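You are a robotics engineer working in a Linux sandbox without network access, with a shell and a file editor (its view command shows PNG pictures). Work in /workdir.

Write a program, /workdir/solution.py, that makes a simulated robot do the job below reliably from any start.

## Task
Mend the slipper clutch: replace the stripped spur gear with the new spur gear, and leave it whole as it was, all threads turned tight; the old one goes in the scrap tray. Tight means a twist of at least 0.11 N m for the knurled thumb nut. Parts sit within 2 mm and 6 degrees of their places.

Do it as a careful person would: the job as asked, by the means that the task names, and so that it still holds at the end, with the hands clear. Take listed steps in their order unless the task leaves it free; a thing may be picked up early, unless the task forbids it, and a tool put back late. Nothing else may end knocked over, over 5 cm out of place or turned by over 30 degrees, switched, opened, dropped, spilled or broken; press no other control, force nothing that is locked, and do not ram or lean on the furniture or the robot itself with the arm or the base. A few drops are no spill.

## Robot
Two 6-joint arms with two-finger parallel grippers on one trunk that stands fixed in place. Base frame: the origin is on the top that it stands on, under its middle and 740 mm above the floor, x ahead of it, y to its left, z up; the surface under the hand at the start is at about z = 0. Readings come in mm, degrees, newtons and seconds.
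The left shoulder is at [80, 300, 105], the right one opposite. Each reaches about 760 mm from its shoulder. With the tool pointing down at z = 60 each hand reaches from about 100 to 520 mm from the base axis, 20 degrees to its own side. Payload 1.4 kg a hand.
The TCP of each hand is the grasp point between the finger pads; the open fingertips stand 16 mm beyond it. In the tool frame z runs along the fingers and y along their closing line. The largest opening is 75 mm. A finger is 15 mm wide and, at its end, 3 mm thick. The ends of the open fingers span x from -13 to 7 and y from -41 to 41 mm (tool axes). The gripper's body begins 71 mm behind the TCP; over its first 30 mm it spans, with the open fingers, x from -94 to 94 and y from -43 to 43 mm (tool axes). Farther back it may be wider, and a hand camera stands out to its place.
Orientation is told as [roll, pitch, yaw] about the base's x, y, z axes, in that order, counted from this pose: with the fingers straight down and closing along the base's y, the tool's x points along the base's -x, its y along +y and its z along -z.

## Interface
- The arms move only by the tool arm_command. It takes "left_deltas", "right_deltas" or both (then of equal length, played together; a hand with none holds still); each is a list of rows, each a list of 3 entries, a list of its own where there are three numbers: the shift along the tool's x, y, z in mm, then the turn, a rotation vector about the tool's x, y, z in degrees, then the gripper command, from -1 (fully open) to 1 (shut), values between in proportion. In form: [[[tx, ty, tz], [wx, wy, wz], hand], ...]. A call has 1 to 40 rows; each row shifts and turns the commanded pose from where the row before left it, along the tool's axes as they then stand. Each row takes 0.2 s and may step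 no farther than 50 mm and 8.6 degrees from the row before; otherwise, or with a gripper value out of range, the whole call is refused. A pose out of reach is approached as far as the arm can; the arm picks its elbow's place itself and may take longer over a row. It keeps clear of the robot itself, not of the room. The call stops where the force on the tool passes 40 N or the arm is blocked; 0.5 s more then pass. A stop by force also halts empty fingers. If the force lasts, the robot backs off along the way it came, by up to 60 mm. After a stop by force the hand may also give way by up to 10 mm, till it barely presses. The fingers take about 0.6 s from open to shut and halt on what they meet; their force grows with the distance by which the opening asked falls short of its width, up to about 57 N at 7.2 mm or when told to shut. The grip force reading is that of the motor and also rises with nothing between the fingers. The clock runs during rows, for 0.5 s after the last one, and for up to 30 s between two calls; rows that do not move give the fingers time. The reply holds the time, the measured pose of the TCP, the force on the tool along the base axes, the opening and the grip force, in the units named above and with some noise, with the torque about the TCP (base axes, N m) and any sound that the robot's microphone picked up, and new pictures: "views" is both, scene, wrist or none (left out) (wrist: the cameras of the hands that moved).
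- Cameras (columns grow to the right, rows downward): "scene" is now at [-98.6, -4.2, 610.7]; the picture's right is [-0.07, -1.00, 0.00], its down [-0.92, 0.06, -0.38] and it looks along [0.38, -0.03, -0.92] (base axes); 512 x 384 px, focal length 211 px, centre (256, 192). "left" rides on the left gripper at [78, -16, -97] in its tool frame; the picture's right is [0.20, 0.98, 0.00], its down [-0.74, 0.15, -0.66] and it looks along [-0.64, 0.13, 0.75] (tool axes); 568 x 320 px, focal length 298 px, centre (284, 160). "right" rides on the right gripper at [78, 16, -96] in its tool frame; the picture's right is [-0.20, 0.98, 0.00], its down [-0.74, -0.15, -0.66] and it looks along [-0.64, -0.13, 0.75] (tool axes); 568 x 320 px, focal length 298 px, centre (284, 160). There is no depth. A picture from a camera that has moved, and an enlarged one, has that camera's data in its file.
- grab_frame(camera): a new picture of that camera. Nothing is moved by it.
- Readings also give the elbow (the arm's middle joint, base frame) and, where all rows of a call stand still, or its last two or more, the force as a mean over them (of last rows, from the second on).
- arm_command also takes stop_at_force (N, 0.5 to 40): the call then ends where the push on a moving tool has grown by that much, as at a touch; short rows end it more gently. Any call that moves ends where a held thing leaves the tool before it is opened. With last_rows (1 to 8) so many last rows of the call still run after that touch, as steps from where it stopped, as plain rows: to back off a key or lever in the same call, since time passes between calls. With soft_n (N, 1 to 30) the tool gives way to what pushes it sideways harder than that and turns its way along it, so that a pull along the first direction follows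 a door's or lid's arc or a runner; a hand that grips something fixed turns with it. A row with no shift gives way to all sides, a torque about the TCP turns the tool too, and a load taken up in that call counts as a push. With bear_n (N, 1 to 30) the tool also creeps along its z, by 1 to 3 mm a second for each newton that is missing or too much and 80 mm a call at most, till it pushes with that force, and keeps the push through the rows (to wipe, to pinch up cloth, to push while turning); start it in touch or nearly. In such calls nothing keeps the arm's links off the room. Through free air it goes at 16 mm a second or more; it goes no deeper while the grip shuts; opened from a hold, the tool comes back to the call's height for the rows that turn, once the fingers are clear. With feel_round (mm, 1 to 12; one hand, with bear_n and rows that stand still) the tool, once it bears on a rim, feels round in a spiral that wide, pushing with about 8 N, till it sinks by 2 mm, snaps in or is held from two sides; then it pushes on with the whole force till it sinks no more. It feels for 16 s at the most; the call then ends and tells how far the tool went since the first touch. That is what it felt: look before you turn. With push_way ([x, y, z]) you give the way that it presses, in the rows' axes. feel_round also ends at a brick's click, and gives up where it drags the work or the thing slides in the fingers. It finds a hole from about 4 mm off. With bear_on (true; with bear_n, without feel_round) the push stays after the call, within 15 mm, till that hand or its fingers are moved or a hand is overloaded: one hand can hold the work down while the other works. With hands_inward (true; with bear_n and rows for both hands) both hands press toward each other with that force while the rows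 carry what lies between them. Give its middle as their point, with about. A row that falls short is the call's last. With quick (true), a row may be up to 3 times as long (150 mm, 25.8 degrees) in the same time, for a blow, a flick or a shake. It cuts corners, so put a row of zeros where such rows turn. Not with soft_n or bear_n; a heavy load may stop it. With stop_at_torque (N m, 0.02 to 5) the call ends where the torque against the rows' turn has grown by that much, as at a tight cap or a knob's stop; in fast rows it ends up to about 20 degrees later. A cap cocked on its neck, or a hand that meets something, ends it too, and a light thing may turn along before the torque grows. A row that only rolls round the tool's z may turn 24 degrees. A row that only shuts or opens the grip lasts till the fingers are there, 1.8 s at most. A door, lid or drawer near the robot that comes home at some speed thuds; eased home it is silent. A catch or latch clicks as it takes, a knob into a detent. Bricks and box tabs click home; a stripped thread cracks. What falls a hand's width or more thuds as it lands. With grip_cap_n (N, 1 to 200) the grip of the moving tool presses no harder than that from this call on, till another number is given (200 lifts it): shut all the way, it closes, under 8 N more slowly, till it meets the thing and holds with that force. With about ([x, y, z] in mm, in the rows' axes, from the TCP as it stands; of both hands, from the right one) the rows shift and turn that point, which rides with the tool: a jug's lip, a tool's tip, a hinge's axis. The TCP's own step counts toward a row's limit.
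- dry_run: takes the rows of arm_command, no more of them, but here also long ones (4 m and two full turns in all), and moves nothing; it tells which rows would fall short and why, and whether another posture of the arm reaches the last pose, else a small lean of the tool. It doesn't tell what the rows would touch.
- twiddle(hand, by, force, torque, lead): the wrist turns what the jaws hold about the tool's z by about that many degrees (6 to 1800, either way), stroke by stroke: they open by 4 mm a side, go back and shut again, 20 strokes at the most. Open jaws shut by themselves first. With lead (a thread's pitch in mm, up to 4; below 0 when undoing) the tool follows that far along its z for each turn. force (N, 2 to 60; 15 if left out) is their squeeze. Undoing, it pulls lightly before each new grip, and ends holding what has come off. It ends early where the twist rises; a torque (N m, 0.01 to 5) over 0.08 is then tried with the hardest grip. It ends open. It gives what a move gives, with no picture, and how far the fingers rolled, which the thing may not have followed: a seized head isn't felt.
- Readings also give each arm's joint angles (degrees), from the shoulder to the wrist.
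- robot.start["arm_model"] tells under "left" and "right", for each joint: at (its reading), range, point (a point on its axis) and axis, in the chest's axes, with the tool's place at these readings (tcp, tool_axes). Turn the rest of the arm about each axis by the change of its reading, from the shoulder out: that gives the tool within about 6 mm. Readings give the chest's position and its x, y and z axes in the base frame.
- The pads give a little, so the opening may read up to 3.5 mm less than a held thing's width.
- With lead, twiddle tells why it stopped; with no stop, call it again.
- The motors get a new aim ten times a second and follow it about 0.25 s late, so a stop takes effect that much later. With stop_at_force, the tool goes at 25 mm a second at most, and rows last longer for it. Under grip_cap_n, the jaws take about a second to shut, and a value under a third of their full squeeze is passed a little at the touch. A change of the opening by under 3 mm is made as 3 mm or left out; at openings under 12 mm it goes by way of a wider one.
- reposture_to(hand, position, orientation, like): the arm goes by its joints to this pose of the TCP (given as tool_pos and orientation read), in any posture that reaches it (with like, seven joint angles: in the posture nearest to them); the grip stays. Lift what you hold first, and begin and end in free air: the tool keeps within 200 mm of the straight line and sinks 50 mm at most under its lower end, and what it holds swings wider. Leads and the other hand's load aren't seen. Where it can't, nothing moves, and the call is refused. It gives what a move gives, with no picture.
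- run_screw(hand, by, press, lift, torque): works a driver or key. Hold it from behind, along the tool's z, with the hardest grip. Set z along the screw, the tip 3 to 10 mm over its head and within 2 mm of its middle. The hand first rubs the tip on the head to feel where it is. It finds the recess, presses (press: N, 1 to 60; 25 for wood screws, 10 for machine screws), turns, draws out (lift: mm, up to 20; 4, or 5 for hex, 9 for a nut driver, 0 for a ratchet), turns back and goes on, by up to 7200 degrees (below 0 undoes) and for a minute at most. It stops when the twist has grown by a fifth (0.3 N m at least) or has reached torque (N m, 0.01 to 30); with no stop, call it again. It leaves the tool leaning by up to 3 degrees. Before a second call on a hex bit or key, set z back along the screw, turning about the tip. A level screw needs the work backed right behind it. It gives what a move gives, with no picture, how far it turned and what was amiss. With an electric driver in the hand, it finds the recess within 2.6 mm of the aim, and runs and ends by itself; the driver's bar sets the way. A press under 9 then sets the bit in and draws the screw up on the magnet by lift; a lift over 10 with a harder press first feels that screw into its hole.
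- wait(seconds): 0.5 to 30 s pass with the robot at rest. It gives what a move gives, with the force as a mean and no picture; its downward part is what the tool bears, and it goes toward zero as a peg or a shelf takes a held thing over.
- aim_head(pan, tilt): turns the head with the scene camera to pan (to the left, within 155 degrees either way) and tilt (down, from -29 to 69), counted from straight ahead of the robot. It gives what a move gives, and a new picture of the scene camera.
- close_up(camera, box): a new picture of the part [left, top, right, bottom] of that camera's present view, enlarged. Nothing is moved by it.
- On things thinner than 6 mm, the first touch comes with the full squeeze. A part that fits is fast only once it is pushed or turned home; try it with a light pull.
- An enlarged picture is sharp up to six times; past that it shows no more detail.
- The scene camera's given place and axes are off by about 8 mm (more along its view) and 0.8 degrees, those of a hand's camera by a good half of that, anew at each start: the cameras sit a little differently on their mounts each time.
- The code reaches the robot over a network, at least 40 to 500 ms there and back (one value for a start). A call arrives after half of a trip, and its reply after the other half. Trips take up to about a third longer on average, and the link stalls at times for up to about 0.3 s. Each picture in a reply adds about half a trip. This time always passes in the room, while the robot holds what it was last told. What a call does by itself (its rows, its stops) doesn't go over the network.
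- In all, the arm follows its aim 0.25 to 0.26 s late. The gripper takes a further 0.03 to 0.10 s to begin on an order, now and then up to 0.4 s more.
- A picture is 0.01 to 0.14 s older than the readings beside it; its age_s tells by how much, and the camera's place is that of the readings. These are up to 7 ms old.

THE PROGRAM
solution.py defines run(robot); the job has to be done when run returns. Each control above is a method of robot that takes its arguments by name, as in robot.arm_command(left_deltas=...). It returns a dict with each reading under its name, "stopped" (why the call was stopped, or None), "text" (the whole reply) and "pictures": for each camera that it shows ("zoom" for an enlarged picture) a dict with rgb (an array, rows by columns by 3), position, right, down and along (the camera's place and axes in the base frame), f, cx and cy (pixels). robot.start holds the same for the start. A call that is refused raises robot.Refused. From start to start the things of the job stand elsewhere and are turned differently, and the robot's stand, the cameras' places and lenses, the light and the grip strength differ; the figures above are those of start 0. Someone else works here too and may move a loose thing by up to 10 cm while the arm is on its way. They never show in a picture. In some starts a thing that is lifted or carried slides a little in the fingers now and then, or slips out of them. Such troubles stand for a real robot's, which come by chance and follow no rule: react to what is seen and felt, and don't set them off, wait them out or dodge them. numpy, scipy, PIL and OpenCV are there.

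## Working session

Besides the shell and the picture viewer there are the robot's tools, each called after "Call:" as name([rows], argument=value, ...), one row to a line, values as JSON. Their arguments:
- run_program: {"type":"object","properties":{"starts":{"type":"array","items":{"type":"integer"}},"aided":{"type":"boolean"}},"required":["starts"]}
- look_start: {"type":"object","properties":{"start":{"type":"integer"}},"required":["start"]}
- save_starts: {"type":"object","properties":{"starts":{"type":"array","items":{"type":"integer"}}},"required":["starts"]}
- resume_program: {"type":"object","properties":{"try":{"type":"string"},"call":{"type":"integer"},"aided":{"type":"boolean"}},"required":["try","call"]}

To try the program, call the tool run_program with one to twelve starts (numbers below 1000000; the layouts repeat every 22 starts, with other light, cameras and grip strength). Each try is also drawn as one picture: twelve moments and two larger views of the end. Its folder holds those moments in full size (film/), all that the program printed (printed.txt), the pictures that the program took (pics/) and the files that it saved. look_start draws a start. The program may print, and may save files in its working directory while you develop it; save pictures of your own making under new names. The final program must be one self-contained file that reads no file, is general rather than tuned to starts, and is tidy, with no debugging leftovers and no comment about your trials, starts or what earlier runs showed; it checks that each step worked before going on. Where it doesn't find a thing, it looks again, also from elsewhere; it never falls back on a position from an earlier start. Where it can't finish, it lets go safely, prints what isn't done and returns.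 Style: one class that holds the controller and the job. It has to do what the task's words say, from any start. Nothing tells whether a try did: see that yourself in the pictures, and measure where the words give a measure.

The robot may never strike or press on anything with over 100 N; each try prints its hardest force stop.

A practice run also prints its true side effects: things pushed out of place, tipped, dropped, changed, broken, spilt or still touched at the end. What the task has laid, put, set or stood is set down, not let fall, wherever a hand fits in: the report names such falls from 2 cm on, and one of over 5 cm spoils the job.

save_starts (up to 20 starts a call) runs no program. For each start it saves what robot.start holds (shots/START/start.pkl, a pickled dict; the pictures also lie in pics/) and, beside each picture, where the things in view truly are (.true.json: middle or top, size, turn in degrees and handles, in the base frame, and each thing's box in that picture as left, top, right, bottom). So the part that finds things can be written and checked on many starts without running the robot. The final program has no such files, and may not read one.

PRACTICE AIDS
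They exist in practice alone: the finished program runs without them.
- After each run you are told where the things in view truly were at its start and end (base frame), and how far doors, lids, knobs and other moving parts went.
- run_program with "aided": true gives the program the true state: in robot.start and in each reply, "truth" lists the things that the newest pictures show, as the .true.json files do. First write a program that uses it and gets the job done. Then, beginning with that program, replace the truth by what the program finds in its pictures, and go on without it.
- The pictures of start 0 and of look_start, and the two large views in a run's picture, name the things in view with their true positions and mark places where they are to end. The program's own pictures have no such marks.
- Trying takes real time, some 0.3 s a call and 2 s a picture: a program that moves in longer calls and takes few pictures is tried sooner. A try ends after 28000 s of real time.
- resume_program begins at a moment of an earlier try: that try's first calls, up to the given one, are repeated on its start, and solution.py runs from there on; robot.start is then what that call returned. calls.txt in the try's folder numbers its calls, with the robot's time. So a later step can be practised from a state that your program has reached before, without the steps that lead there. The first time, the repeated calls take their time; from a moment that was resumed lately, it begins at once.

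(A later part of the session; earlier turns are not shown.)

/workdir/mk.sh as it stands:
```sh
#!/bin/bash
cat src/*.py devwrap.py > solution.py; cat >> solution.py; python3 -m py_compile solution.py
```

```bash
cd /workdir && cat src/e_ctl.py | sed -n 420,800p
```

```text
        slopes, camera = np.zeros((6, 30)), view["camera"]
        slopes[:3, 12:15] = -place[:3, :3].T @ camera[:3, :3]
        slopes[:, 15:18] = self.apparent_motion(place, camera[:3, :3].T, np.tile(camera[:3, 3], (3, 1)))
        return slopes

    def sight_fingers(self):
        """Learn the camera's mount from a picture of the open fingers."""
        fingers = make_thing("fingers", finger_shape(self.arm.width), least_share=0.6)
        view = self.look("hand", carry(self.tool(), points_of(fingers.shape[:2])), 12)
        view.update(camera=self.arm.mount, hidden=[])
        self.arm.knows_mount |= self.learn(view, fingers, np.eye(4), self.mount_slopes(view, np.eye(4)), 12, MOUNT)

    def set_landmark(self, name, place, *spreads):
        arm, slot = self.arm, LANDMARKS[name]
        arm.landmarks[name] = place
        arm.spread[slot], arm.spread[:, slot] = 0, 0
        arm.spread[slot, slot] = variances(*spreads)

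    def sight_landmark(self, name, thing, search):
        """Learn the arm's errors and a landmark's place from a picture of it."""
        arm = self.arm
        expected = arm.landmarks[name]
        view = self.look("hand", carry(expected, points_of(thing.shape)), 4 + search)
        slopes = self.mount_slopes(view, expected)
        _, axes, points = forward(arm.chain, arm.joints + self.joint_errors())
        slopes[:, OFFSETS] = slopes[:, SLACK] = self.apparent_motion(expected, axes, points)
        slopes[:, LANDMARKS[name]] = np.eye(6)
        return self.learn(view, thing, expected, slopes, search, LANDMARKS[name])

    def assembly(self):
        """The clutch with the parts that are on it."""
        parts = [body for part in self.stack
                 for body in moved(part.seated, pose((0, 0, part.seat + self.proud * (part is self.stack[-1]))))]
        return make_thing(CLUTCH.name, CLUTCH.shape + parts, period=CLUTCH.period)

    def sight_clutch(self, search=4):
        return self.sight_landmark("clutch", self.assembly(), search)

    def sight_held(self):
        """See how the held part lies in the fingers, where it may have slid."""
        arm, part = self.arm, self.arm.held
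        view = self.look("hand", carry(self.held_place(), points_of(part.shape)), 8)
        view.update(camera=arm.mount, hidden=view["hidden"][:4])
        spread = variances(1, 1, 1, 2, 2, 2 if part.period else 0.01)
        fits = [fit_shape(view, part.shape, arm.in_hand, doubt ** 2 * spread, 2 * doubt, part.rough)
                for doubt in (1, 4)]
        place, share, _ = fits[fits[1][1] > fits[0][1] + 0.1]
        if share > 0.4:
            arm.in_hand = place

    def sight_on_shaft(self, part, height):
        """A part's pose in the clutch's frame, if it is seen on the shaft at about this height."""
        expected = self.on_shaft(height)
        view = self.look("hand", carry(expected, points_of(part.shape)), 10)
        place, share, _ = fit_shape(view, part.seated, expected,
                                    variances(0.4, 0.4, 4, 0.4, 0.4, 2 if part.period else 0.01), 6, part.rough)
        return inverse(self.on_shaft(0)) @ place if share > 0.4 else None

    # ----- Finding things -----

    def origin(self, camera="hand"):
        """The clutch's pose as this camera has it. The cameras agree only relative to it."""
        return self.clutch_in_scene if camera == "scene" else self.arm.landmarks["clutch"]

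    def place_of(self, thing, camera="hand"):
        return self.origin(camera) @ self.places[thing.name]

    def note_place(self, thing, place, camera="hand"):
        self.places[thing.name] = inverse(self.origin(camera)) @ place

    def map_table(self, pan=0, tilt=62):
        """Note where the scene camera sees bare table. What the arms hide stays as it was."""
        self.scene = make_view(self.robot.aim_head(pan=pan, tilt=tilt)["pictures"]["scene"])
        pixels = project(self.scene, TABLE)
        colours, hidden = sample(self.scene["rgb"], pixels), ~in_picture(self.scene, pixels)
        tones = np.stack([channel_of(colours, name) for name in ("blue", "red", "light")], -1)
        before_robot = ~hidden & (np.linalg.norm(TABLE - (100, 0, 0), axis=-1) < 250)
        alike = np.abs(tones - np.median(tones[before_robot], 0)) < (0.09, 0.07, 0.15)
        bare = ~hidden & alike[..., 0] & alike[..., 1]
        for arm in self.arms:
            tool, _, joints = forward(arm.chain, arm.joints)
            line = np.vstack([joints[1:], tool[:3, 3]])
            for link in zip(line, line[1:]):
                bulk = np.vstack([end + disc(65, -50, 50) for end in link])
                hidden |= outside_by(hull_of(project(self.scene, bulk)), pixels) < 0
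        self.bare = np.where(hidden, self.bare | (bare & alike[..., 2]), bare)
        self.mapped = self.mapped | ~hidden

    def may_lie_at(self, part, place):
        """Whether a place, in the clutch's frame, is neither taken nor on something large."""
        covered = cv2.medianBlur((self.mapped & ~self.bare).astype(np.uint8), 7)
        large = cv2.morphologyEx(covered, cv2.MORPH_OPEN, cv2.getStructuringElement(cv2.MORPH_ELLIPSE, (31, 31)))
        spot = (self.clutch_in_scene @ place)[:3, 3]
        on_large = large.flat[np.linalg.norm(TABLE - spot, axis=-1).argmin()]
        on_robot = norm(spot[:2]) < MAST_ROOM or any(norm(spot[:2] - arm.base) < FOOT_ROOM for arm in self.arms)
        gap = min(20, 0.7 * part.size)
        taken = any(apart(place, self.places[other.name]) < gap for other in self.others_than(part))
        return not (on_large or on_robot or taken or any(apart(place, other) < 20 for other in self.mistaken))

    def seek(self, thing, camera, centre, radius):
        """Search round a point, the nearest spots first. Gives the thing's pose, or None."""
        step, is_part = 0.8 * thing.size, thing.size < 100
        steps = step * np.arange(-int(radius / step + 0.5), int(radius / step + 0.5) + 1)
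        cells = np.array(sorted(((x, y, 0) for x in steps for y in steps if np.hypot(x, y) < radius + step / 2),
                                key=norm)) + centre
        lens = self.lens_of(camera)
        cells = cells[in_picture(lens, project(lens, cells))]
        tower = moved(self.assembly().shape[1:], self.origin(camera)) if is_part else []
        spreads = (10, 10, 10 if is_part else 0.3, thing.sway if camera == "hand" else 0.5)
        best, best_merit = None, 0.55
        while len(cells) and best_merit < 0.78:
            view = self.look(camera, cells[0] + disc(4 * thing.size, 0, 0), 0, tower)
            shown = in_picture(view, project(view, cells), 0.5 * thing.size * scale_at(view, cells[0]))
            shown[0] = True
            guesses = [upright(cell, yaw) for cell in cells[shown] for yaw in range(0, max(thing.period, 1), 18)]
            cells = cells[~shown]
            guesses = [guess for guess in likely_places(view, thing.shape, guesses, 0.6 * step)
                       if not is_part or self.may_lie_at(thing, inverse(self.origin(camera)) @ guess)]
            for guess in guesses[:2]:
                close = self.look(camera, carry(guess, points_of(thing.shape)), 0.3 * thing.size, tower)
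                for form, turn in postures_of(thing):
                    place, merit = fit_lying(close, form, guess @ turn, spreads, 0.2 * thing.size,
                                             20 if camera == "scene" else thing.rough + 1)
                    if merit > best_merit:
                        best, best_merit = place, merit
                if best_merit >= 0.78:
                    break
        return best

    def seek_in_scene(self, thing, centre):
        """Search with the head; if need be from other sides and with the arms drawn in."""
        for attempt, (pan, tilt) in enumerate(HEAD_POSES):
            if attempt == 1:
                working = self.arm
                for self.arm in self.arms:
                    self.stow()
                self.arm = working
            self.map_table(pan, tilt)
            place = self.seek(thing, "scene", np.array(centre, float), 520)
            if place is not None:
                return place
        raise RuntimeError("the %s is not to be found" % thing.name)

    def view_from(self, place, side=0, back=70):
        """A high pose from which the hand's camera overlooks this place."""
        out, beyond = self.outward(place), max(0.0, self.distance(place) - 340)
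        yaw = out + side / (1 + beyond / 80)
        back = min(back, self.distance(place) - 150) if side == 0 else back
        return self.leant_to_reach(tool_pose((*(place[:2, 3] - beyond * heading(out) - back * heading(yaw)), 152), yaw))

    def seek_again(self, thing):
        """Find a thing that is not where it was: near there, round the arm's base, or with the head."""
        last = self.place_of(thing)
        around = [pose((*(self.arm.base + 220 * heading(self.outward(last) + turn)), 0)) for turn in (-45, 45, -90, 90)]
        for centre, side in [(last, side) for side in (0, 50, -50)] + [(centre, 0) for centre in around]:
            path = self.plan(self.view_from(centre, side))
            if path is not None:
                self.go(*path)
                place = self.seek(thing, "hand", centre[:3, 3], 130)
                if place is not None:
                    return self.note_place(thing, place)
        self.stow()
        self.note_place(thing, self.seek_in_scene(thing, self.place_of(thing, "scene")[:3, 3]), "scene")
        self.work_with(self.arm)

    def form_of(self, part):
        """Look at a loose part from several sides, and note its place. Gives the form in which it lies."""
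        last, views, fits, search = self.place_of(part), [], [], max(16, part.size)
        self.open_for(FULL_OPENING)
        for side in (-55, 0, 55):
            path = self.plan(self.view_from(last, side, 40))
            if path is not None:
                self.go(*path)
                views.append(self.look("hand", carry(last, points_of(part.shape)), search + 8))
        for form, turn in postures_of(part):
            place, total = last @ turn, 0.0
            for view in views:
                seen, merit = fit_lying(view, form, place, (search / 2, search / 2, 2, part.sway), search, part.rough)
                place, total = seen if merit > form.least_share else place, total + merit
            fits.append((total, form, place))
        total, form, place = max(fits, key=lambda fit: fit[0])
        if total < 0.7 * form.least_share * len(views):
            self.mistaken.append(self.places[part.name])
            raise RuntimeError("the %s is not where it seemed to be" % part.name)
        self.note_place(part, place)
        return form

    def ranked(self, tools, thing):
        """The indices of the poses in which the hand has room; those that were in vain come last."""
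        rooms = [self.hand_room(tool, thing) for tool in tools]
        in_vain = [sum(norm(offset_of(tool, other)) < 35 for other in self.arm.blocked) for tool in tools]
        return sorted((index for index, room in enumerate(rooms) if room > -4),
                      key=lambda index: (in_vain[index], max(0, 5 - rooms[index]) // 3))

    def home_in(self, thing, poses_for, hover):
        """Hover over a loose thing and see just where it is. Gives the pose to come down to.

        poses_for lists the poses that would do for a place of the thing, the best first.
        """
        for _ in range(3):
            place = self.place_of(thing)
            tools = poses_for(place)
            order = self.ranked(tools, thing)
            choice = self.hover_over([tools[index] for index in order], hover)
            if choice is None:
                self.mistaken.append(self.places[thing.name])
                raise RuntimeError("the %s is out of reach" % thing.name)
            sway = 0.1 + tilt_of(place) / 6
            self.set_landmark("thing", place, 15, 15, 10 if place[2, 3] > 6 else 3, sway, sway,
                              5 if thing.period else 0.01)
            if self.sight_landmark("thing", thing, 30):
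                self.note_place(thing, self.arm.landmarks["thing"])
                return lambda: poses_for(self.arm.landmarks["thing"])[order[choice]]
            self.arm.blocked.append(tools[order[choice]])
            self.seek_again(thing)
        raise RuntimeError("the %s is not where it seemed to be" % thing.name)

    def room_to_lean(self, tool, part):
        """Whether a leaning hand can be held so, with bare table under its low side."""
        if self.mast_room(tool) < MAST_ROOM / 2 or not self.reaches(tool) or self.hand_room(tool, part) < 0:
            return False
        hand = carry(self.origin("scene") @ inverse(self.origin()) @ tool, np.vstack([(0, 0, TIP_AHEAD), GRIPPER_BODY]))
        low = hand[hand[:, 2] < 60, :2]
        if len(low) < 4:
            return True
        under = (outside_by(hull_of(low), TABLE[..., :2]) < 8) & (np.linalg.norm(TABLE - hand[0], axis=-1) > 45)
        return self.bare[under].mean() > 0.97

    def free_spots(self, part):
        """Places on the bare table where this arm can lay a part down, the best first."""
        def distance_to(point):
            return np.linalg.norm(table - point[:2], axis=-1)

        self.map_table()
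        table = carry(self.origin() @ inverse(self.origin("scene")), TABLE)[..., :2]
        room = cv2.distanceTransform(self.bare.astype(np.uint8), cv2.DIST_L2, 5) * CELL
        reach, from_shaft = distance_to(self.arm.base), distance_to(self.origin()[:3, 3])
        margins = [room - 22 - part.size / 2, reach - 140, from_shaft - 135, table[..., 0] - self.arm.base[0] + 50]
        margins += [distance_to(tool[:3, 3]) - 35 for tool in self.arm.blocked]
        for other in self.others_than(part):
            gap = COVER_ROOM if COVER.name in (part.name, other.name) else 50
            margins.append(distance_to(self.place_of(other)[:3, 3]) - gap)
        margin = np.min(margins, 0)
        strain = np.maximum(reach - 310, 0) + np.maximum(distance_to(self.fitter.base) - EASY_REACH + 30, 0)
        merit = np.where(margin > 0, np.minimum(margin, 25) - 0.03 * from_shaft - 0.5 * strain, -np.inf)
        spots = []
        while merit.max() > -60 and len(spots) < 10:
            spots.append(np.r_[table[np.unravel_index(merit.argmax(), merit.shape)], 0])
            merit[distance_to(spots[-1]) < 30] = -np.inf
        return spots

    # ----- Getting an arm ready -----

    def work_with(self, arm):
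        """Put the other arm away, and bring this one round to the clutch."""
        if arm is not self.arm and self.arm.at_work:
            self.stow()
        self.arm = arm
        if not arm.at_work:
            if not arm.knows_mount:
                self.stow()
                self.open_to(FULL_OPENING)
                self.sight_fingers()
            self.swing_to(self.outward(self.clutch_in_scene))
            arm.at_work = True
        if not arm.knows_clutch:
            self.calibrate()

    def calibrate(self):
        """Learn the arm's errors and the clutch's place from views of it from several sides."""
        arm, clutch = self.arm, self.clutch_in_scene
        if not arm.held:
            self.open_for(FULL_OPENING)
            self.sight_fingers()
        self.set_landmark("clutch", upright((*clutch[:2, 3], 0), yaw_of(clutch)), 12, 12, 0.1, 0.05, 0.05, 3)
        seen = 0
        for side, back in ((0, 70), (40, 30), (70, 45), (-40, 30), (-70, 45)):
            self.go(self.view_from(self.on_shaft(0), side, back))
            if not arm.knows_mount:
                self.sight_fingers()
            seen += self.sight_clutch(6 if seen else 60)
        arm.knows_clutch = seen >= 3 and arm.knows_mount
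        if not arm.knows_clutch:
            self.find_clutch()
            raise RuntimeError("the hand's camera could not be set against the clutch")

    def find_clutch(self):
        if self.arm.at_work:
            self.stow()
        self.clutch_in_scene = self.seek_in_scene(self.assembly(), (200, 0, 0))

    # ----- Work on the table -----

    def pick_up(self, part):
        """Take a part so that it can go on the shaft. One that lies badly for that is first laid anew."""
        def grips(place):
            if part.period:
                yaw = yaw_of(place) + self.grip_turn(part)
                return [self.grip_on(part, place, yaw + flip, lean) for flip in (0, 180) for lean in LEANS]
            yaws = bearing(place[:2, 2]) + np.array([0, 180]) if askew else self.outward(place) + np.array(SIDES)
            return [self.grip_on(part, place, yaw, lean) for lean in LEANS for yaw in yaws]

        askew = tilt_of(self.place_of(part)) > ASKEW
        self.grasp(part, grips)
        turned = part.period and abs(wrap(yaw_of(self.held_on_shaft(0)) - self.shaft_yaw(part))) > 90
        if turned or tilt_of(POINTING_DOWN @ self.arm.in_hand) > MOST_SKEW:
            self.lay_aside(part, sides=(100, -100) if turned else (90, -90, 0))
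            raise RuntimeError("the %s lay badly, and has been laid anew" % part.name)

    def grasp(self, part, grips):
        """Take a loose part by one of the grips that are listed for its place."""
        self.open_for(part.width + 18)
        grip = self.home_in(part, grips, part.height + 35)
        self.descend(self.leant_to_reach(raised(grip(), part.height + 6)))
        self.descend(raised(grip(), 5))
        self.settle(raised(grip(), 5))
        if not self.sight_landmark("thing", part, 6):
            self.arm.blocked.append(grip())
            raise RuntimeError("the %s is not between the fingers" % part.name)
        self.descend(grip(), within=4)
        self.close_on(part, self.arm.landmarks["thing"])
        self.go(raised(grip(), 12), pace=4)
        self.sight_held()

    def grip_turn(self, part):
        """The hand's yaw, counted from the clutch's, for a part on the shaft."""
        turn = wrap(self.outward(self.on_shaft(0)) - yaw_of(self.on_shaft(0)))
        flip = 180 * round(turn / 180)
        return flip + np.clip(turn - flip, -part.leeway, part.leeway)

    def set_down(self, tool):
        """Lower the held part till it stands, at about this pose of the tool, and let go."""
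        part = self.arm.held
        self.go(self.leant_to_reach(raised(tool, 14)))
        if not self.lower(tool, past=6, within=9):
            self.arm.blocked.append(tool)
            self.rise()
            raise RuntimeError("the %s found no footing" % part.name)
        place = self.held_place()
        self.note_place(part, upright(place[:3, 3], yaw_of(place)))
        self.move(raised(self.tool(), 1))
        self.open_to(self.arm.width + 15)
        self.move(self.leant_to_reach(raised(self.tool(), part.height + 15)), pace=12)

    def lay_aside(self, part, sides=(0, 90, -90)):
        free = self.free_spots(part)
        spots = [(spot, bearing(spot[:2] - self.arm.base) + side) for side in sides for spot in free]
        choice = self.hover_over([self.holding_at(*spot) for spot in spots], 25)
        if choice is None:
            raise RuntimeError("there is no room for the " + part.name)
        self.sight_held()
        self.set_down(self.holding_at(*spots[choice]))

    def tip(self, part, higher=0.0):
        """Take a part with the hand leant one way, and set it down with it leant the other way.

        If it can be done, that brings up the end toward the part's x. Where the hand cannot lean,
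        the part at least comes to a better place for the next try.
        """
        def grip(place, turn, lean):
            return self.grip_on(part, raised(place, higher), yaw_of(place) + turn, lean)

        def resting(place, turn, lean):
            tool = grip(place, turn, lean)
            return raised(tool, self.hanging(tool) - tool[2, 3])

        def merit(lean):
            tool = resting(np.eye(4), 0, lean)
            clear, held = carry(tool, GRIPPER_BODY)[:, 2].min() > 10, tool @ self.arm.in_hand
            return clear, 0.2 * held[2, 0] - held[2, 2]

        spots = [upright(spot, bearing(spot[:2] - self.arm.base)) for spot in self.free_spots(part)]
        ways = [(turn, sense * lean) for lean in TIPPING_LEANS for sense in (1, -1) for turn in range(0, 360, 45)]
        if part.period:
            ways = [(turn, way * sense * lean) for way in (1, -1) for lean in TIPPING_LEANS
                    for turn, sense in ((0, -1), (180, 1))] + [(turn, 0) for turn in (0, 180, 90, 270)]
        ways = [way for way in ways if not way[1] or self.room_to_lean(grip(self.place_of(part), *way), part)]
        self.grasp(part, lambda place: [grip(place, *way) for way in ways])
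        leans = sorted(range(-55, 56, 6), key=merit, reverse=True)[:2]
        ends = [(spot, side, lean) for lean in leans for spot in spots for side in SIDES
                if self.room_to_lean(resting(spot, side, lean), part)]
```

```bash
cd /workdir && cat src/e_ctl.py | sed -n 800,1150p
```

```text
                if self.room_to_lean(resting(spot, side, lean), part)]
        ends.sort(key=lambda end: (not self.reaches(grip(*end[:2], -0.7 * end[2])), norm(end[0][:2, 3]) < 170))
        tools = [resting(*end) for end in ends]
        choice = self.hover_over(tools, 25)
        if choice is None:
            raise RuntimeError("there is no room to tip the " + part.name)
        tipped = tools[choice] @ self.arm.in_hand
        self.set_down(tools[choice])
        self.note_place(part, upright((*tipped[:2, 3], 0), bearing(-tipped[:2, 2])))

    def stand_up(self, part):
        """See to it that a loose part does not lie on its side."""
        for _ in range(4):
            form = self.form_of(part)
            if form is part:
                return
            self.tip(form)
        raise RuntimeError("the %s will not stand up" % part.name)

    def turn_over(self, part):
        self.lay_aside(part)
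        self.tip(part, max(0.0, part.height - 40))
        self.stand_up(part)

    def scrap(self, part):
        """Set the held part down in the middle of the tray, and see that it lies there."""
        def poses(tray):
            yaws = self.outward(tray) + np.array(SIDES)
            floors = [carry(tray, (0, 0, TRAY_FLOOR)) + (*(-7 * heading(yaw)), 0) for yaw in yaws]
            return [self.leant_to_reach(self.holding_at(floor, yaw)) for floor, yaw in zip(floors, yaws)]

        tool = self.home_in(TRAY, poses, 70)
        self.go(self.leant_to_reach(raised(tool(), 35)))
        self.sight_held()
        if not self.sight_landmark("thing", TRAY, 6):
            raise RuntimeError("the scrap tray is not under the hand")
        self.set_down(tool())
        self.go(self.leant_to_reach(raised(self.tool(), 45)))
        self.sight_landmark("thing", TRAY, 15)
        place = self.seek(part, "hand", self.place_of(part)[:3, 3], 0)
        if place is None or apart(place, self.arm.landmarks["thing"]) > 40:
            raise RuntimeError("the %s is not seen in the tray" % part.name)

    # ----- Work on the shaft -----

    def on_shaft(self, height):
        return raised(self.origin(), height)

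    def shaft_yaw(self, part):
        return yaw_of(self.on_shaft(0)) + self.grip_turn(part)

    def held_on_shaft(self, height, turn=0):
        """The tool's pose for holding its part on the shaft's axis at this height."""
        part = self.arm.held
        if part.period:
            tool = self.on_shaft(height) @ inverse(self.arm.in_hand)
        else:
            tool = self.holding_at(self.on_shaft(height)[:3, 3], self.shaft_yaw(part) + turn)
        return self.leant_to_reach(tool, self.arm.in_hand[:3, 3])

    def held_height(self):
        return self.held_place()[2, 3]

    def travel_over_shaft(self, tool):
        self.travel(tool)
        if not (self.sight_clutch() or self.sight_clutch(20)):
            self.arm.knows_clutch = False
            raise RuntimeError("the clutch is not where it was")

    def over_stack(self, part):
        return self.grip_on(part, self.on_shaft(TRAVEL_HEIGHT - part.tips), self.shaft_yaw(part))

    def take_off(self, part):
        """Lift the stack's top part off the shaft."""
        def grip():
            return self.grip_on(part, self.on_shaft(height), self.shaft_yaw(part))

        height = part.seat + self.proud
        self.open_for(part.width + 14)
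        self.travel_over_shaft(self.over_stack(part))
        self.descend(raised(grip(), 4))
        self.sight_clutch()
        self.lower(grip())
        self.settle(grip())
        if part is NUT:
            self.unscrew(height)
        else:
            self.close_on(part, self.on_shaft(height))
        self.stack.pop()
        self.proud = 0.0
        self.go(self.held_on_shaft(SHAFT_TOP + 5, wrap(yaw_of(self.tool()) - self.shaft_yaw(part))), pace=4)
        self.sight_held()

    def bring_over_shaft(self, turn=0):
        self.travel_over_shaft(self.held_on_shaft(SHAFT_TOP + 8, turn))
        self.sight_held()
        self.go(self.held_on_shaft(SHAFT_TOP + 3, turn))
        self.settle(self.held_on_shaft(SHAFT_TOP + 3, turn))

    def lower_onto_shaft(self, seat, turn=0):
        """Lower the held part till it rests at about this height, feeling round any step."""
        shifts = [np.zeros(2), *ring(0.9, count=4), *ring(1.8, count=6), *ring(2.8, count=6)]
        for shift in shifts:
            aside = pose((*shift, 0))
            if shift.any():
                height = self.held_height()
                self.move(aside @ self.held_on_shaft(height + 1.5, turn))
            if self.lower(aside @ self.held_on_shaft(seat, turn), past=4, within=3):
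                return
        raise RuntimeError("the %s would not go on the shaft" % self.arm.held.name)

    def let_go_on_shaft(self, part):
        """Let go, draw back and see that the part is on its seat."""
        self.open_to(part.width + 16)
        if part not in self.stack:
            self.stack.append(part)
        self.places.pop(part.name, None)
        self.rise()
        self.sight_clutch()
        seen = self.sight_on_shaft(part, part.seat)
        if seen is None or abs(seen[2, 3] - part.seat) > 0.3 + part.rough:
            raise RuntimeError("the %s does not sit right" % part.name)

    def slide_on(self, part):
        self.bring_over_shaft()
        self.lower_onto_shaft(part.seat)
        self.let_go_on_shaft(part)

    def snap_on(self, part):
        """Lower the cover over the gears and press it home. If it is upside down, it meets the nut."""
        self.bring_over_shaft()
        if not self.lower(self.held_on_shaft(SHAFT_TOP - 8), pace=5):
            self.turn_over(part)
            raise RuntimeError("the cover met the nut, and has been turned over")
        for height in (88, 71):
            self.descend(self.held_on_shaft(height))
            self.sight_clutch()
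            self.sight_held()
        self.go(self.held_on_shaft(69))
        self.settle(self.held_on_shaft(69))
        self.lower_onto_shaft(part.seat)
        self.command([], rest=2, grip_cap_n=HARDEST_GRIP)
        for depth in range(2, 18, 2):
            self.move(self.held_on_shaft(part.seat - depth), rest=3)
            if "snap" in self.reply["text"] or self.arm.push > 30:
                break
        self.move(self.held_on_shaft(part.seat - 1))
        self.let_go_on_shaft(part)

    # ----- The nut -----

    def nut_grip(self, height, turn):
        return self.grip_on(NUT, self.on_shaft(height), self.shaft_yaw(NUT) + turn)

    def wrist_turn(self):
        return wrap(yaw_of(self.tool()) - self.shaft_yaw(NUT))

    def grip_nut_anew(self, height, turn, force=GRIP_FORCE):
        self.open_to(NUT.width + 10)
        self.go(*[self.nut_grip(height, angle) for angle in np.linspace(self.wrist_turn(), turn, 26)[1:]])
        self.settle(self.nut_grip(height, turn))
        self.close_on(NUT, self.on_shaft(height), force)

    def turn_nut(self, height, to, **options):
        """Turn the gripped nut along its thread. Gives its new height and whether it stopped."""
        start = self.wrist_turn()
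        angles = np.linspace(start, to, int(abs(to - start) / 8) + 2)[1:]
        stopped = self.move(*[self.nut_grip(height + PITCH * (angle - start) / 360, angle) for angle in angles],
                            rest=4, **options)
        return height + PITCH * (self.wrist_turn() - start) / 360, stopped

    def nut_is_loose(self):
        """Try the gripped nut with a light pull; it is left lifted only if it came along."""
        before, aim = self.tool()[2, 3], self.arm.aim
        self.command([raised(aim, 4.5)])
        if self.tool()[2, 3] - before > 2.8:
            return True
        self.command([aim])
        return False

    def unscrew(self, height):
        for stroke in range(22):
            self.grip_nut_anew(height, -STROKE / 2, GRIP_FORCE if stroke else HARDEST_GRIP)
            height = min(self.turn_nut(height, STROKE / 2)[0], THREAD_START)
            if self.nut_is_loose():
                return
        raise RuntimeError("the nut does not come off")

    def start_thread(self):
        """Turn the nut on the shaft's end till a light pull does not lift it. Tells whether it caught."""
        self.bring_over_shaft(STROKE / 2)
        for attempt in range(4):
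            self.lower_onto_shaft(THREAD_START - 1.8, self.wrist_turn())
            self.sight_held()
            if self.held_height() < NUT.seat + 1.5:
                break
            if attempt:
                self.grip_nut_anew(THREAD_START, STROKE / 2)
            self.turn_nut(THREAD_START - 1, -STROKE / 2, stop_at_torque=0.12)
            if not self.nut_is_loose():
                return True
        self.go(self.held_on_shaft(SHAFT_TOP + 5, self.wrist_turn()), pace=4)
        return False

    def screw_on(self, part):
        """The nut looks the same from both ends, but its thread takes from one only."""
        if not self.start_thread():
            self.turn_over(part)
            raise RuntimeError("the nut did not catch, and has been turned over")
        self.stack.append(part)
        height, drags = THREAD_START - PITCH * STROKE / 360, [self.arm.twist]
        for _ in range(20):
            self.grip_nut_anew(height, STROKE / 2)
            height, stopped = self.turn_nut(height, -STROKE / 2, stop_at_torque=0.12)
            height = max(height, part.seat)
            if not stopped:
                drags.append(self.arm.twist)
            elif self.tighten(height, np.median(drags)):
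                return self.let_go_on_shaft(part)
        raise RuntimeError("the nut does not come tight")

    def tighten(self, height, drag):
        """Turn on in small steps till the twist, less the wrist's drag, is twice read as tight."""
        self.grip_nut_anew(height, 40, HARDEST_GRIP)
        tight = 0
        for turn in range(35, -45, -5):
            self.move(self.nut_grip(height, turn), rest=5)
            tight = tight + 1 if self.arm.twist - drag > TIGHT_TWIST else 0
            if tight == 2:
                return True
        return False

    # ----- The job -----

    def survey(self):
        """Find the things. Gives the arm for the work and the one for the stripped gear."""
        self.find_clutch()
        for thing, height in ((TRAY, 0), (NEW_GEAR, 20)):
            self.note_place(thing, self.seek_in_scene(thing, (*self.clutch_in_scene[:2, 3], height)), "scene")
        nearest = min(self.distance(self.clutch_in_scene, arm) for arm in self.arms)
        able = [arm for arm in self.arms if self.distance(self.clutch_in_scene, arm) <= max(nearest, 355)]
        places = [self.place_of(thing, "scene") for thing in (NEW_GEAR, TRAY)]
        return [min(able, key=lambda arm: self.distance(place, arm)) for place in places]

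    def handle(self, arm, part, deliver):
        """Take a part from wherever it is, and deliver it. Tells whether that was done."""
        astray = False
        while True:
            try:
                self.work_with(arm)
                if arm.held and arm.held is not part:
                    self.lay_aside(arm.held)
                if not arm.held:
                    if astray:
                        self.recover(part)
                    if part in self.stack:
                        self.take_off(part)
                    else:
                        self.bring_near(arm, part)
                        self.work_with(arm)
                        self.pick_up(part)
                deliver(part)
                return True
            except (RuntimeError, self.robot.Refused) as trouble:
                if self.arm.held in self.stack or not self.arm.held and self.arm.grip == 1:
                    self.open_to(self.arm.width + 14)
                self.troubles.append((part.name, str(trouble)))
                if self.troubles.count(self.troubles[-1]) > MOST_REPEATS or len(self.troubles) > MOST_TROUBLES:
                    print("Giving up:", trouble)
                    return False
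                print("Trying again:", trouble)
                astray = True

    def bring_near(self, arm, part):
        """If a part lies too far off for this arm, the other one lays it nearer."""
        place = self.place_of(part, "scene")
        nearer = min(self.arms, key=lambda other: self.distance(place, other))
        if nearer is not arm and self.distance(place, arm) > EASY_REACH:
            self.handle(nearer, part, self.lay_aside)

    def make_room(self, part):
        """The cover hides a part that lies next to it, and is in the hand's way."""
        if COVER in self.others_than(part) and apart(self.place_of(COVER), self.place_of(part)) < COVER_ROOM - 5:
            arm = self.arm
            self.handle(self.fitter, COVER, self.lay_aside)
            self.work_with(arm)

    def recover(self, part):
        """Find out where a part has got to: on the shaft, or elsewhere."""
        if part in self.stack:
            self.stack.pop()
            self.note_place(part, self.on_shaft(0))
        self.proud = 0.0
        self.open_for(FULL_OPENING)
        if apart(self.place_of(part), self.on_shaft(0)) < 80:
            self.travel(self.over_stack(part))
            self.sight_clutch()
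            for height in np.arange(part.seat, SHAFT_TOP + 2, 5):
                seen = self.sight_on_shaft(part, height)
                if seen is not None and seen[2, 3] > part.seat - 1.7:
                    self.stack.append(part)
                    self.proud = max(0.0, seen[2, 3] - part.seat)
                    return
        self.seek_again(part)
        self.make_room(part)
        if part.toppled:
            self.stand_up(part)

    def withdraw(self):
        """Leave the hands empty and clear."""
        for _ in range(3):
            try:
                if self.arm.held:
                    self.lay_aside(self.arm.held)
                if self.arm.at_work:
                    self.stow()
                return
            except (RuntimeError, self.robot.Refused) as trouble:
                print("The hand is not yet clear:", trouble)

    def mend(self):
        """Do the steps in their order. Only the scrapping may fail without halting the rest."""
        steps = [(part, self.lay_aside, "taken off") for part in (COVER, NUT, SPRING, PLATE)]
        steps += [(OLD_GEAR, self.scrap, "put in the scrap tray")]
        steps += [(part, self.slide_on, "put on") for part in (NEW_GEAR, PLATE, SPRING)]
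        steps += [(NUT, self.screw_on, "screwed on tight"), (COVER, self.snap_on, "snapped on")]
        try:
            self.fitter, scrapper = self.survey()
            self.bring_near(self.fitter, NEW_GEAR)
            for part, deliver, state in list(steps):
                if self.handle(scrapper if part is OLD_GEAR else self.fitter, part, deliver):
                    steps.remove((part, deliver, state))
                elif part is not OLD_GEAR or part in self.stack:
                    break
        except (RuntimeError, ValueError, self.robot.Refused) as trouble:
            print("Giving up:", trouble)
        self.withdraw()
        for part, _, state in steps:
            print("Not done: the %s is not %s." % (part.name, state))
        if not steps:
            print("The clutch is mended.")


def run(robot):
    ClutchMender(robot).mend()
```

```bash
cd /workdir && cat src/d_shapes.py src/b_arm.py; cat devwrap.py; cat dr.sh lg.sh
```

```text
# ---------------------------------------------------------------------------------------------
# The things' shapes. A part's origin is the middle of its underside, on its bore's axis.
# ---------------------------------------------------------------------------------------------

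def disc(radius, bottom, top, centre=(0, 0)):
    return prism(ring(radius, centre), bottom, top)


def box(xs, ys, zs):
    return np.array([(x, y, z) for x in xs for y in ys for z in zs], float)


def egg(radius, nose_radius, nose_at):
    return hull_of(np.vstack([ring(radius), ring(nose_radius, (nose_at, 0))]))


def moved(shape, place):
    return [dict(body, points=carry(place, body["points"])) for body in shape]


def finger_shape(width):
    """Both fingers in the tool's frame: first their tips, then their upper parts."""
    tip = [(6, 0, 15.7), (6, 2.86, 15.7), (-4.64, 0, 15.7), (-4.64, 2.86, 15.7),
           (7.31, 2.16, 13.02), (7.31, 0, 13.02), (-17.3, 0, 1.32)]
    middle = [(7.17, 7.25, -12.26), (7.17, 0.41, -12.26), (-27.47, 0.41, -12.26)]
    root = [(8.33, 24.3, -55), (8.33, 2.68, -55), (-63.71, 2.68, -55)]
    return [solid((np.array(points) + (0, width / 2, 0)) * (1, side, 1), **steps)
            for points, steps in ((tip + middle, {"light": -0.25}), (middle + root, {}))
            for side in (-1, 1)]


def hand_points(width):
    """Points that fill the fingers, the gripper's body, its camera and the wrist."""
    bodies = [body["points"] for body in finger_shape(width)]
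    bodies += [box((-94, 12), (-43, 43), (-101, -71)), box((62, 94), (-32, 32), (-112, -80)),
               box((-80, -8), (-36, 36), (-220, -101))]
    return np.vstack([(points[:, None] * share + points * (1 - share)).reshape(-1, 3)
                      for points in bodies for share in np.linspace(0.1, 0.5, 5)])


def gear_shape(pad_step):
    """A spur gear is known by the friction pad on its face, for its teeth blur its outline."""
    return [solid(disc(21.5, 0, 8)), solid(disc(16.53, 8.2, 8.2), hides=False, blue=pad_step),
            solid(disc(8.85, 8.2, 8.2), hides=False, blue=-pad_step)]


def plate_shape(radius, **steps):
    return [solid(disc(17, 0, 3)), solid(disc(radius, 3.1, 3.2), blue=0.1, grey=0.15, **steps), solid(disc(8.4, 5, 12))]


def make_thing(name, shape, period=0, rough=0.0, seated=None, least_share=0.5, sway=0.5, **handling):
    """period is the turn after which it looks the same (0 if it is round), rough how many mm its
    distance may be misjudged by its outline, seated its shape as it shows on the shaft,
    least_share how much of its outline has to be seen, and sway how far it may lie tilted."""
    extent = np.ptp(points_of(shape), axis=0)
    return SimpleNamespace(name=name, shape=shape, seated=seated or shape, toppled=[],
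                           size=extent[:2].max(), length=extent[0], height=extent[2],
                           period=period, rough=rough, least_share=least_share, sway=sway, **handling)


def on_its_side(part, shape, least_share, flank=0):
    """A part as it lies on its flank at this bearing: its top toward x, its origin where it is gripped."""
    shape = moved(shape, pose(turn=(0, 90, 0)) @ pose(turn=(0, 0, -flank)))
    low, high = points_of(shape).min(0), points_of(shape).max(0)
    origin = np.array([max((low[0] + high[0]) / 2, high[0] - 16), (low[1] + high[1]) / 2, low[2]])
    return make_thing(part.name, moved(shape, pose(-origin)), period=part.period or 180, rough=part.rough,
                      least_share=least_share, width=high[1] - low[1], tips=0.4 * part.tips)


def postures_of(thing):
    """The forms in which a thing may lie at a place, each with the turns to try it at."""
    turns = [(thing, turn) for turn in range(0, max(thing.period, 1), 30 if thing.toppled else 180)]
    turns += [(form, turn) for form in thing.toppled for turn in range(-60, 120, 30)]
    return [(form, upright((0, 0, 0), turn)) for form, turn in turns]


MOTOR_PLATE = rounded([(x, side * y) for x, y in ((-20, 12), (8, 20), (40, 10)) for side in (-1, 1)], 13)
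CLUTCH = make_thing("clutch", [solid(prism(oblong(85, 62.2, 2), 0, 5.1), blue=0.3),
                               solid(disc(25, 8, 59, (-43, 22))),
                               solid(disc(15, 4, 60, (29, 0))),
                               solid(prism(MOTOR_PLATE, 60.4, 62.8), blue=0.25),
                               solid(disc(7.2, 71.2, 71.2, (-42.4, 22.2)), light=0.2),
                               solid(prism(egg(23.8, 9.1, 29.3), 62.8, 65.3), blue=-0.3),
                               solid(disc(7.5, 65, 81, (29.3, 0)))], period=360)
HOOD = prism(egg(27.2, 12.8, 29), 0, 56.7)
COILS = solid(disc(6.1, 1.6, 12.2), gold=0.2)
TRAY = make_thing("scrap tray", [solid(prism(oblong(65, 50, 12), 0, 25), red=0.25)], period=180, rough=5)

# The parts: their width in the grip, the height of their underside on the shaft, that of the
# fingertips above it, and how far the hand may be turned from the clutch's length beside them.
COVER = make_thing("gear cover", [solid(HOOD, grey=0.08, light=-0.15)], period=360, rough=1,
                   width=53, seat=62.8, tips=14, leeway=0)
NUT = make_thing("thumb nut", [solid(np.vstack([disc(9.86, 0.6, 9.3), disc(9, 0, 10)]), red=0.25)], rough=1,
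                 width=20, seat=105.8, tips=2.5, leeway=90)
SPRING = make_thing("spring", [COILS], seated=[COILS, solid(disc(2.6, 14, 22.5))], rough=5,
                    width=13, seat=92, tips=3, leeway=90)
PLATE = make_thing("slipper plate", plate_shape(17.1), seated=plate_shape(17.22, light=-0.1), rough=2, sway=6,
                   width=16.5, seat=80, tips=7, leeway=90)
OLD_GEAR = make_thing("stripped gear", gear_shape(0.15), rough=2, sway=6, width=43, seat=72, tips=2.5, leeway=30)
NEW_GEAR = make_thing("new gear", gear_shape(-0.15), rough=2, sway=6, width=43, seat=72, tips=1.5, leeway=30)
PARTS = [COVER, NUT, SPRING, PLATE, OLD_GEAR, NEW_GEAR]
COVER.toppled = [on_its_side(COVER, [solid(HOOD, black=0.2)], 0.5, flank) for flank in (-60, 60, 180)]
NUT.toppled = [on_its_side(NUT, NUT.shape, 0.5)]
SPRING.toppled = [on_its_side(SPRING, [solid(disc(6.05, 0.8, 13.2), gold=0.2)], 0.3)]

GRIPPER_BODY = prism(oblong(94, 43, 10), -101, -71)
SHAFT_TOP = 114.5
THREAD_START = 111.3    # height of the nut's underside where the threads meet
PITCH = 0.8
TRAY_FLOOR = 5.0

# ---------------------------------------------------------------------------------------------
# Arm kinematics
# ---------------------------------------------------------------------------------------------

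MOVING_JOINTS = [0, 1, 3, 4, 5, 6]


def read_chain(model, chest):
    """The arm's six moving joints, in the base frame."""
    axes = np.array(model["axis"])[MOVING_JOINTS] @ chest[:3, :3].T
    tool = pose(model["tcp"])
    tool[:3, :3] = Rotation.from_matrix(np.array(model["tool_axes"]).T).as_matrix()
    return {"at": np.array(model["at"])[MOVING_JOINTS],
            "range": np.array(model["range"])[MOVING_JOINTS],
            "axes": axes / np.linalg.norm(axes, axis=1, keepdims=True),
            "points": carry(chest, np.array(model["point"])[MOVING_JOINTS]),
            "tool": chest @ tool}


def forward(chain, joints):
    """The tool's pose, and each joint's axis and a point on it, at these joint angles."""
    motion, axes, points = np.eye(4), [], []
    for axis, point, change in zip(chain["axes"], chain["points"], joints - chain["at"]):
        axes.append(motion[:3, :3] @ axis)
        points.append(carry(motion, point))
        step = pose(turn=axis * change)
        step[:3, 3] = point - step[:3, :3] @ point
        motion = motion @ step
    return motion @ chain["tool"], np.array(axes), np.array(points)


def backward(chain, target, joints):
    """Joint angles for a tool pose, sought from the given ones; None where there are none."""
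    for _ in range(40):
        tool, axes, points = forward(chain, joints)
        error = np.r_[target[:3, 3] - tool[:3, 3], 3.5 * turn_of(target @ inverse(tool))]
        if norm(error) < 0.02:
            return joints
        slopes = np.vstack([np.radians(np.cross(axes, tool[:3, 3] - points)).T, 3.5 * axes.T])
        step = np.linalg.solve(slopes.T @ slopes + 1e-3 * np.eye(6), slopes.T @ error)
        joints = joints + step * min(1.0, 20 / np.abs(step).max())
    return None



# ======================= dev wrapper =======================
import pickle as _pk, time as _tm, sys as _sys
np.set_printoptions(precision=2, suppress=True, linewidth=200)
_LAST = {}; _LOG = open('log.txt', 'w'); _N = [0]; _FITS = [0]; _CLK = [0.0]
def log(*a): print('[%d %.0fs]' % (_N[0], _CLK[0]), *a, file=_LOG, flush=True)
def P6(T): return np.r_[T[:3, 3], turn_of(T)]
def T6(T): return np.r_[T[:3, 3], yaw_of(T), turn_of(inverse(upright((0,0,0),yaw_of(T))) @ T @ POINTING_DOWN)[:2]]
class _Robot:
    def __init__(s, r): s._r = r; s.start = r.start; s.Refused = r.Refused; s.job = None; s.truth = r.start.get('truth'); s.moves = []
    def __getattr__(s, n):
        f = getattr(s._r, n)
        def g(**k):
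            r = f(**k); _N[0] += 1; _CLK[0] = r.get('clock', _CLK[0])
            if r.get('truth'):
                s.truth = r['truth']
                for t in s.truth:
                    if 'centre' in t and not (s.job and s.job.arm.held and s.job.arm.held.name.split()[-1] == t['name'].split()[-1]):
                        v = (t['centre'], t['yaw'], t['tilt']); o = _LAST.get(t['name'])
                        if o is None or np.abs(np.subtract(o[0], v[0])).max() > 1.5 or o[2] != v[2]:
                            if o: log('TRUTH', t['name'], o, '->', v)
                            _LAST[t['name']] = v
            if n not in ('close_up', 'grab_frame'):
                h = s.job.arm.name if s.job and s.job.arm else 'right'
                o = {a: (len(b) if a.endswith('deltas') else b) for a, b in k.items()}
                ex = [l for l in r['text'].split('\n') if not l.startswith(('left', 'right_', 'right j', 'chest', 'head', 'clock')) and l.strip()]
                if h + '_tool_pos' in r:
                    log(n[:7], o, r[h + '_tool_pos'], r[h + '_orientation'], 'F', r[h + '_ft_force'], 'T', r[h + '_ft_torque'], 'w', r[h + '_gripper_width'], r[h + '_finger_force'], r['stopped'] or '', ex or '')
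                    if s.job and s.job.arm: s.moves.append((_N[0], h, s.job.arm.aim.copy(), {a: b for a, b in r.items() if a.startswith(h)}, o, r['stopped']))
                else: log(n, o, ex or r['text'][:330].replace('\n', ' | '))
            return r
        return g
def _draw(view, shape, place):
    im = view['rgb'][:, :, ::-1]; im = cv2.convertScaleAbs(im, alpha=min(2.5, 130 / im.mean()))
    marks = outline_marks(view, shape, place, 6)
    if marks:
        off, tr = edge_offsets(view, marks, 3); at = np.vstack([m[2] for m in marks])
        for a, o, t in zip(at, off, tr): cv2.circle(im, tuple(np.round(a * 16).astype(int)), 14, (0, 255, 0) if t > 0.2 and abs(o) < 1.6 else (255, 0, 255), -1, cv2.LINE_AA, 4)
    for h in view['hidden']: cv2.polylines(im, [np.round(np.clip(h,-1e4,1e4)).astype(np.int32)], True, (0, 128, 255), 1)
    return im
_mv = make_view
def make_view(picture):
    v = _mv(picture); v['raw'] = picture['rgb']; v['n'] = _N[0]; v['given'] = v['camera'].copy(); return v
_fit = fit_shape
def fit_shape(view, shape, guess, spread, search, rough):
    place, share, info = _fit(view, shape, guess, spread, search, rough); _FITS[0] += 1; views = [view]
    who = '<'.join([n for n in (_sys._getframe(i).f_code.co_name for i in range(1, 5)) if n not in ('learn', 'fit_shape', 'g', 'sight_landmark', '<listcomp>')][:2])
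    name = 'f%03d' % _FITS[0]; c = pose(shape[-1]['points'].mean(0))
    log(name, who, 'share %.2f' % share, 'moved', offset_of(guess @ c, place @ c), 'at', np.r_[place[:3, 3], yaw_of(place)].round(1))
    if share < 0.45 and 'fit_lying' in who: return place, share, info
    im = _draw(views[0], shape, place); cv2.putText(im, '%s [%d] %.2f' % (name, _N[0], share), (3, 14), 0, 0.5, (0, 255, 255), 1)
    cv2.imwrite(name + '.jpg', im, [1, 88])
    _pk.dump(dict(view={k: v for k, v in views[0].items() if k != 'rgb' and isinstance(k, str)}, shape=shape, guess=guess, spread=spread, search=search, rough=rough, place=place, share=share, who=who), open(name + '.pkl', 'wb'))
    return place, share, info
def checkpoint(job, tag):
    st = {k: v for k, v in job.__dict__.items() if k not in ('robot', 'reply')}
    parts = {id(v): k for k, v in globals().items() if isinstance(v, SimpleNamespace) and k.isupper()}
    class Pk(_pk.Pickler):
        def persistent_id(s, o): return parts.get(id(o))
    with open('ck_%d_%s.pkl' % (_N[0], tag), 'wb') as f: Pk(f).dump((st, _N[0], _FITS[0]))
    log('CHECKPOINT', tag)
def restore(robot, path):
    class Up(_pk.Unpickler):
        def persistent_load(s, i): return globals()[i]
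    job = ClutchMender.__new__(ClutchMender); st, _N[0], _FITS[0] = Up(open(path, 'rb')).load(); job.__dict__.update(st)
    job.robot = _Robot(robot); job.robot.job = job; return job
def fresh(robot):
    r = _Robot(robot); job = ClutchMender(r); r.job = job; return job
def done(job): _pk.dump(job.robot.moves, open('moves.pkl', 'wb'))
def true_of(job, name): return [t for t in job.robot.truth if t['name'] == name and 'centre' in t][0]

def _trace(name, after=None):
    f = getattr(ClutchMender, name)
    def g(self, *a, **k):
        if name == 'handle': checkpoint(self, a[1].name.split()[-1])
        if name in ('recover', 'tip'): checkpoint(self, name)
        log('>>>', name, *[x.name for x in a if hasattr(x, 'name')])
        try: r = f(self, *a, **k)
        except RuntimeError as e: log('!!!', name, e); raise
        if after: log('<<<', name, after(self, r))
        return r
    setattr(ClutchMender, name, g)
_where = lambda j, r: P6(inverse(j.on_shaft(0)) @ j.held_place())
for _n in 'handle take_off pick_up lay_aside scrap slide_on screw_on snap_on recover'.split(): _trace(_n)
def _truths(j): return [(t['name'], t['centre'], t['yaw'], t['tilt']) for t in j.robot.truth or [] if 'centre' in t and t['name'] not in ('leaflet', 'duct tape')]
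_trace('seek_again'); _trace('stand_up'); _trace('tip'); _trace('start_thread', lambda j, r: r); _trace('form_of', lambda j, r: (r.period, r.width))
_trace('seek', lambda j, r: None if r is None else P6(r)); _trace('tighten', lambda j, r: r); _trace('nut_is_loose', lambda j, r: r)
_trace('lower_onto_shaft', _where); _trace('sight_on_shaft', lambda j, r: None if r is None else P6(r))
_trace('calibrate', lambda j, r: (j.arm.errors[:6], offset_of(j.arm.given_mount, j.arm.mount), P6(j.on_shaft(0))))
_trace('map_table', lambda j, r: cv2.imwrite('map%d.png' % _N[0], np.hstack([cv2.resize(j.scene['raw'][:, :, ::-1], (480, 360)), cv2.resize(np.dstack([j.bare[::-1, ::-1]] * 3).astype(np.uint8) * 255, (560, 360))])))
#!/bin/bash
# last drop of a run, condensed
W=${W:-150} ./lg.sh $1 'DROP|>>> (tip|snap|pick|recover|handle|take|lay|scrap)|!!!|<<< form|<<< seek|TRUTH|heard|<<< on_shaft' | tac | awk '{print} /DROP/{exit}' | tac | sed 's/np.float64//' | awk '{k=$3" "$4" "$5} k==p && /seek None/{n++; next} {if(n) print "   (+"n" more)"; n=0; p=k; print}' | head -${2:-30}
#!/bin/bash
# lg.sh RUN_startN [grep-regex]
sed "s/'right_deltas': /R/; s/'left_deltas': /L/; s/arm_com //; s/stopped in row/STOP/; s/the force on the tool changed by as much as was.*asked/F/; s/; the commanded pose.*//; s/sight_//g; s/  */ /g" runs/$1/log.txt | grep -E "${2:-.}" | cut -c1-${W:-170}
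```

```bash
cd /workdir && cp -r src old/src_058 && ./mk.sh < drop.py && python3 -m pyflakes solution.py 2>/dev/null | head; echo ok
```

```text
ok
```

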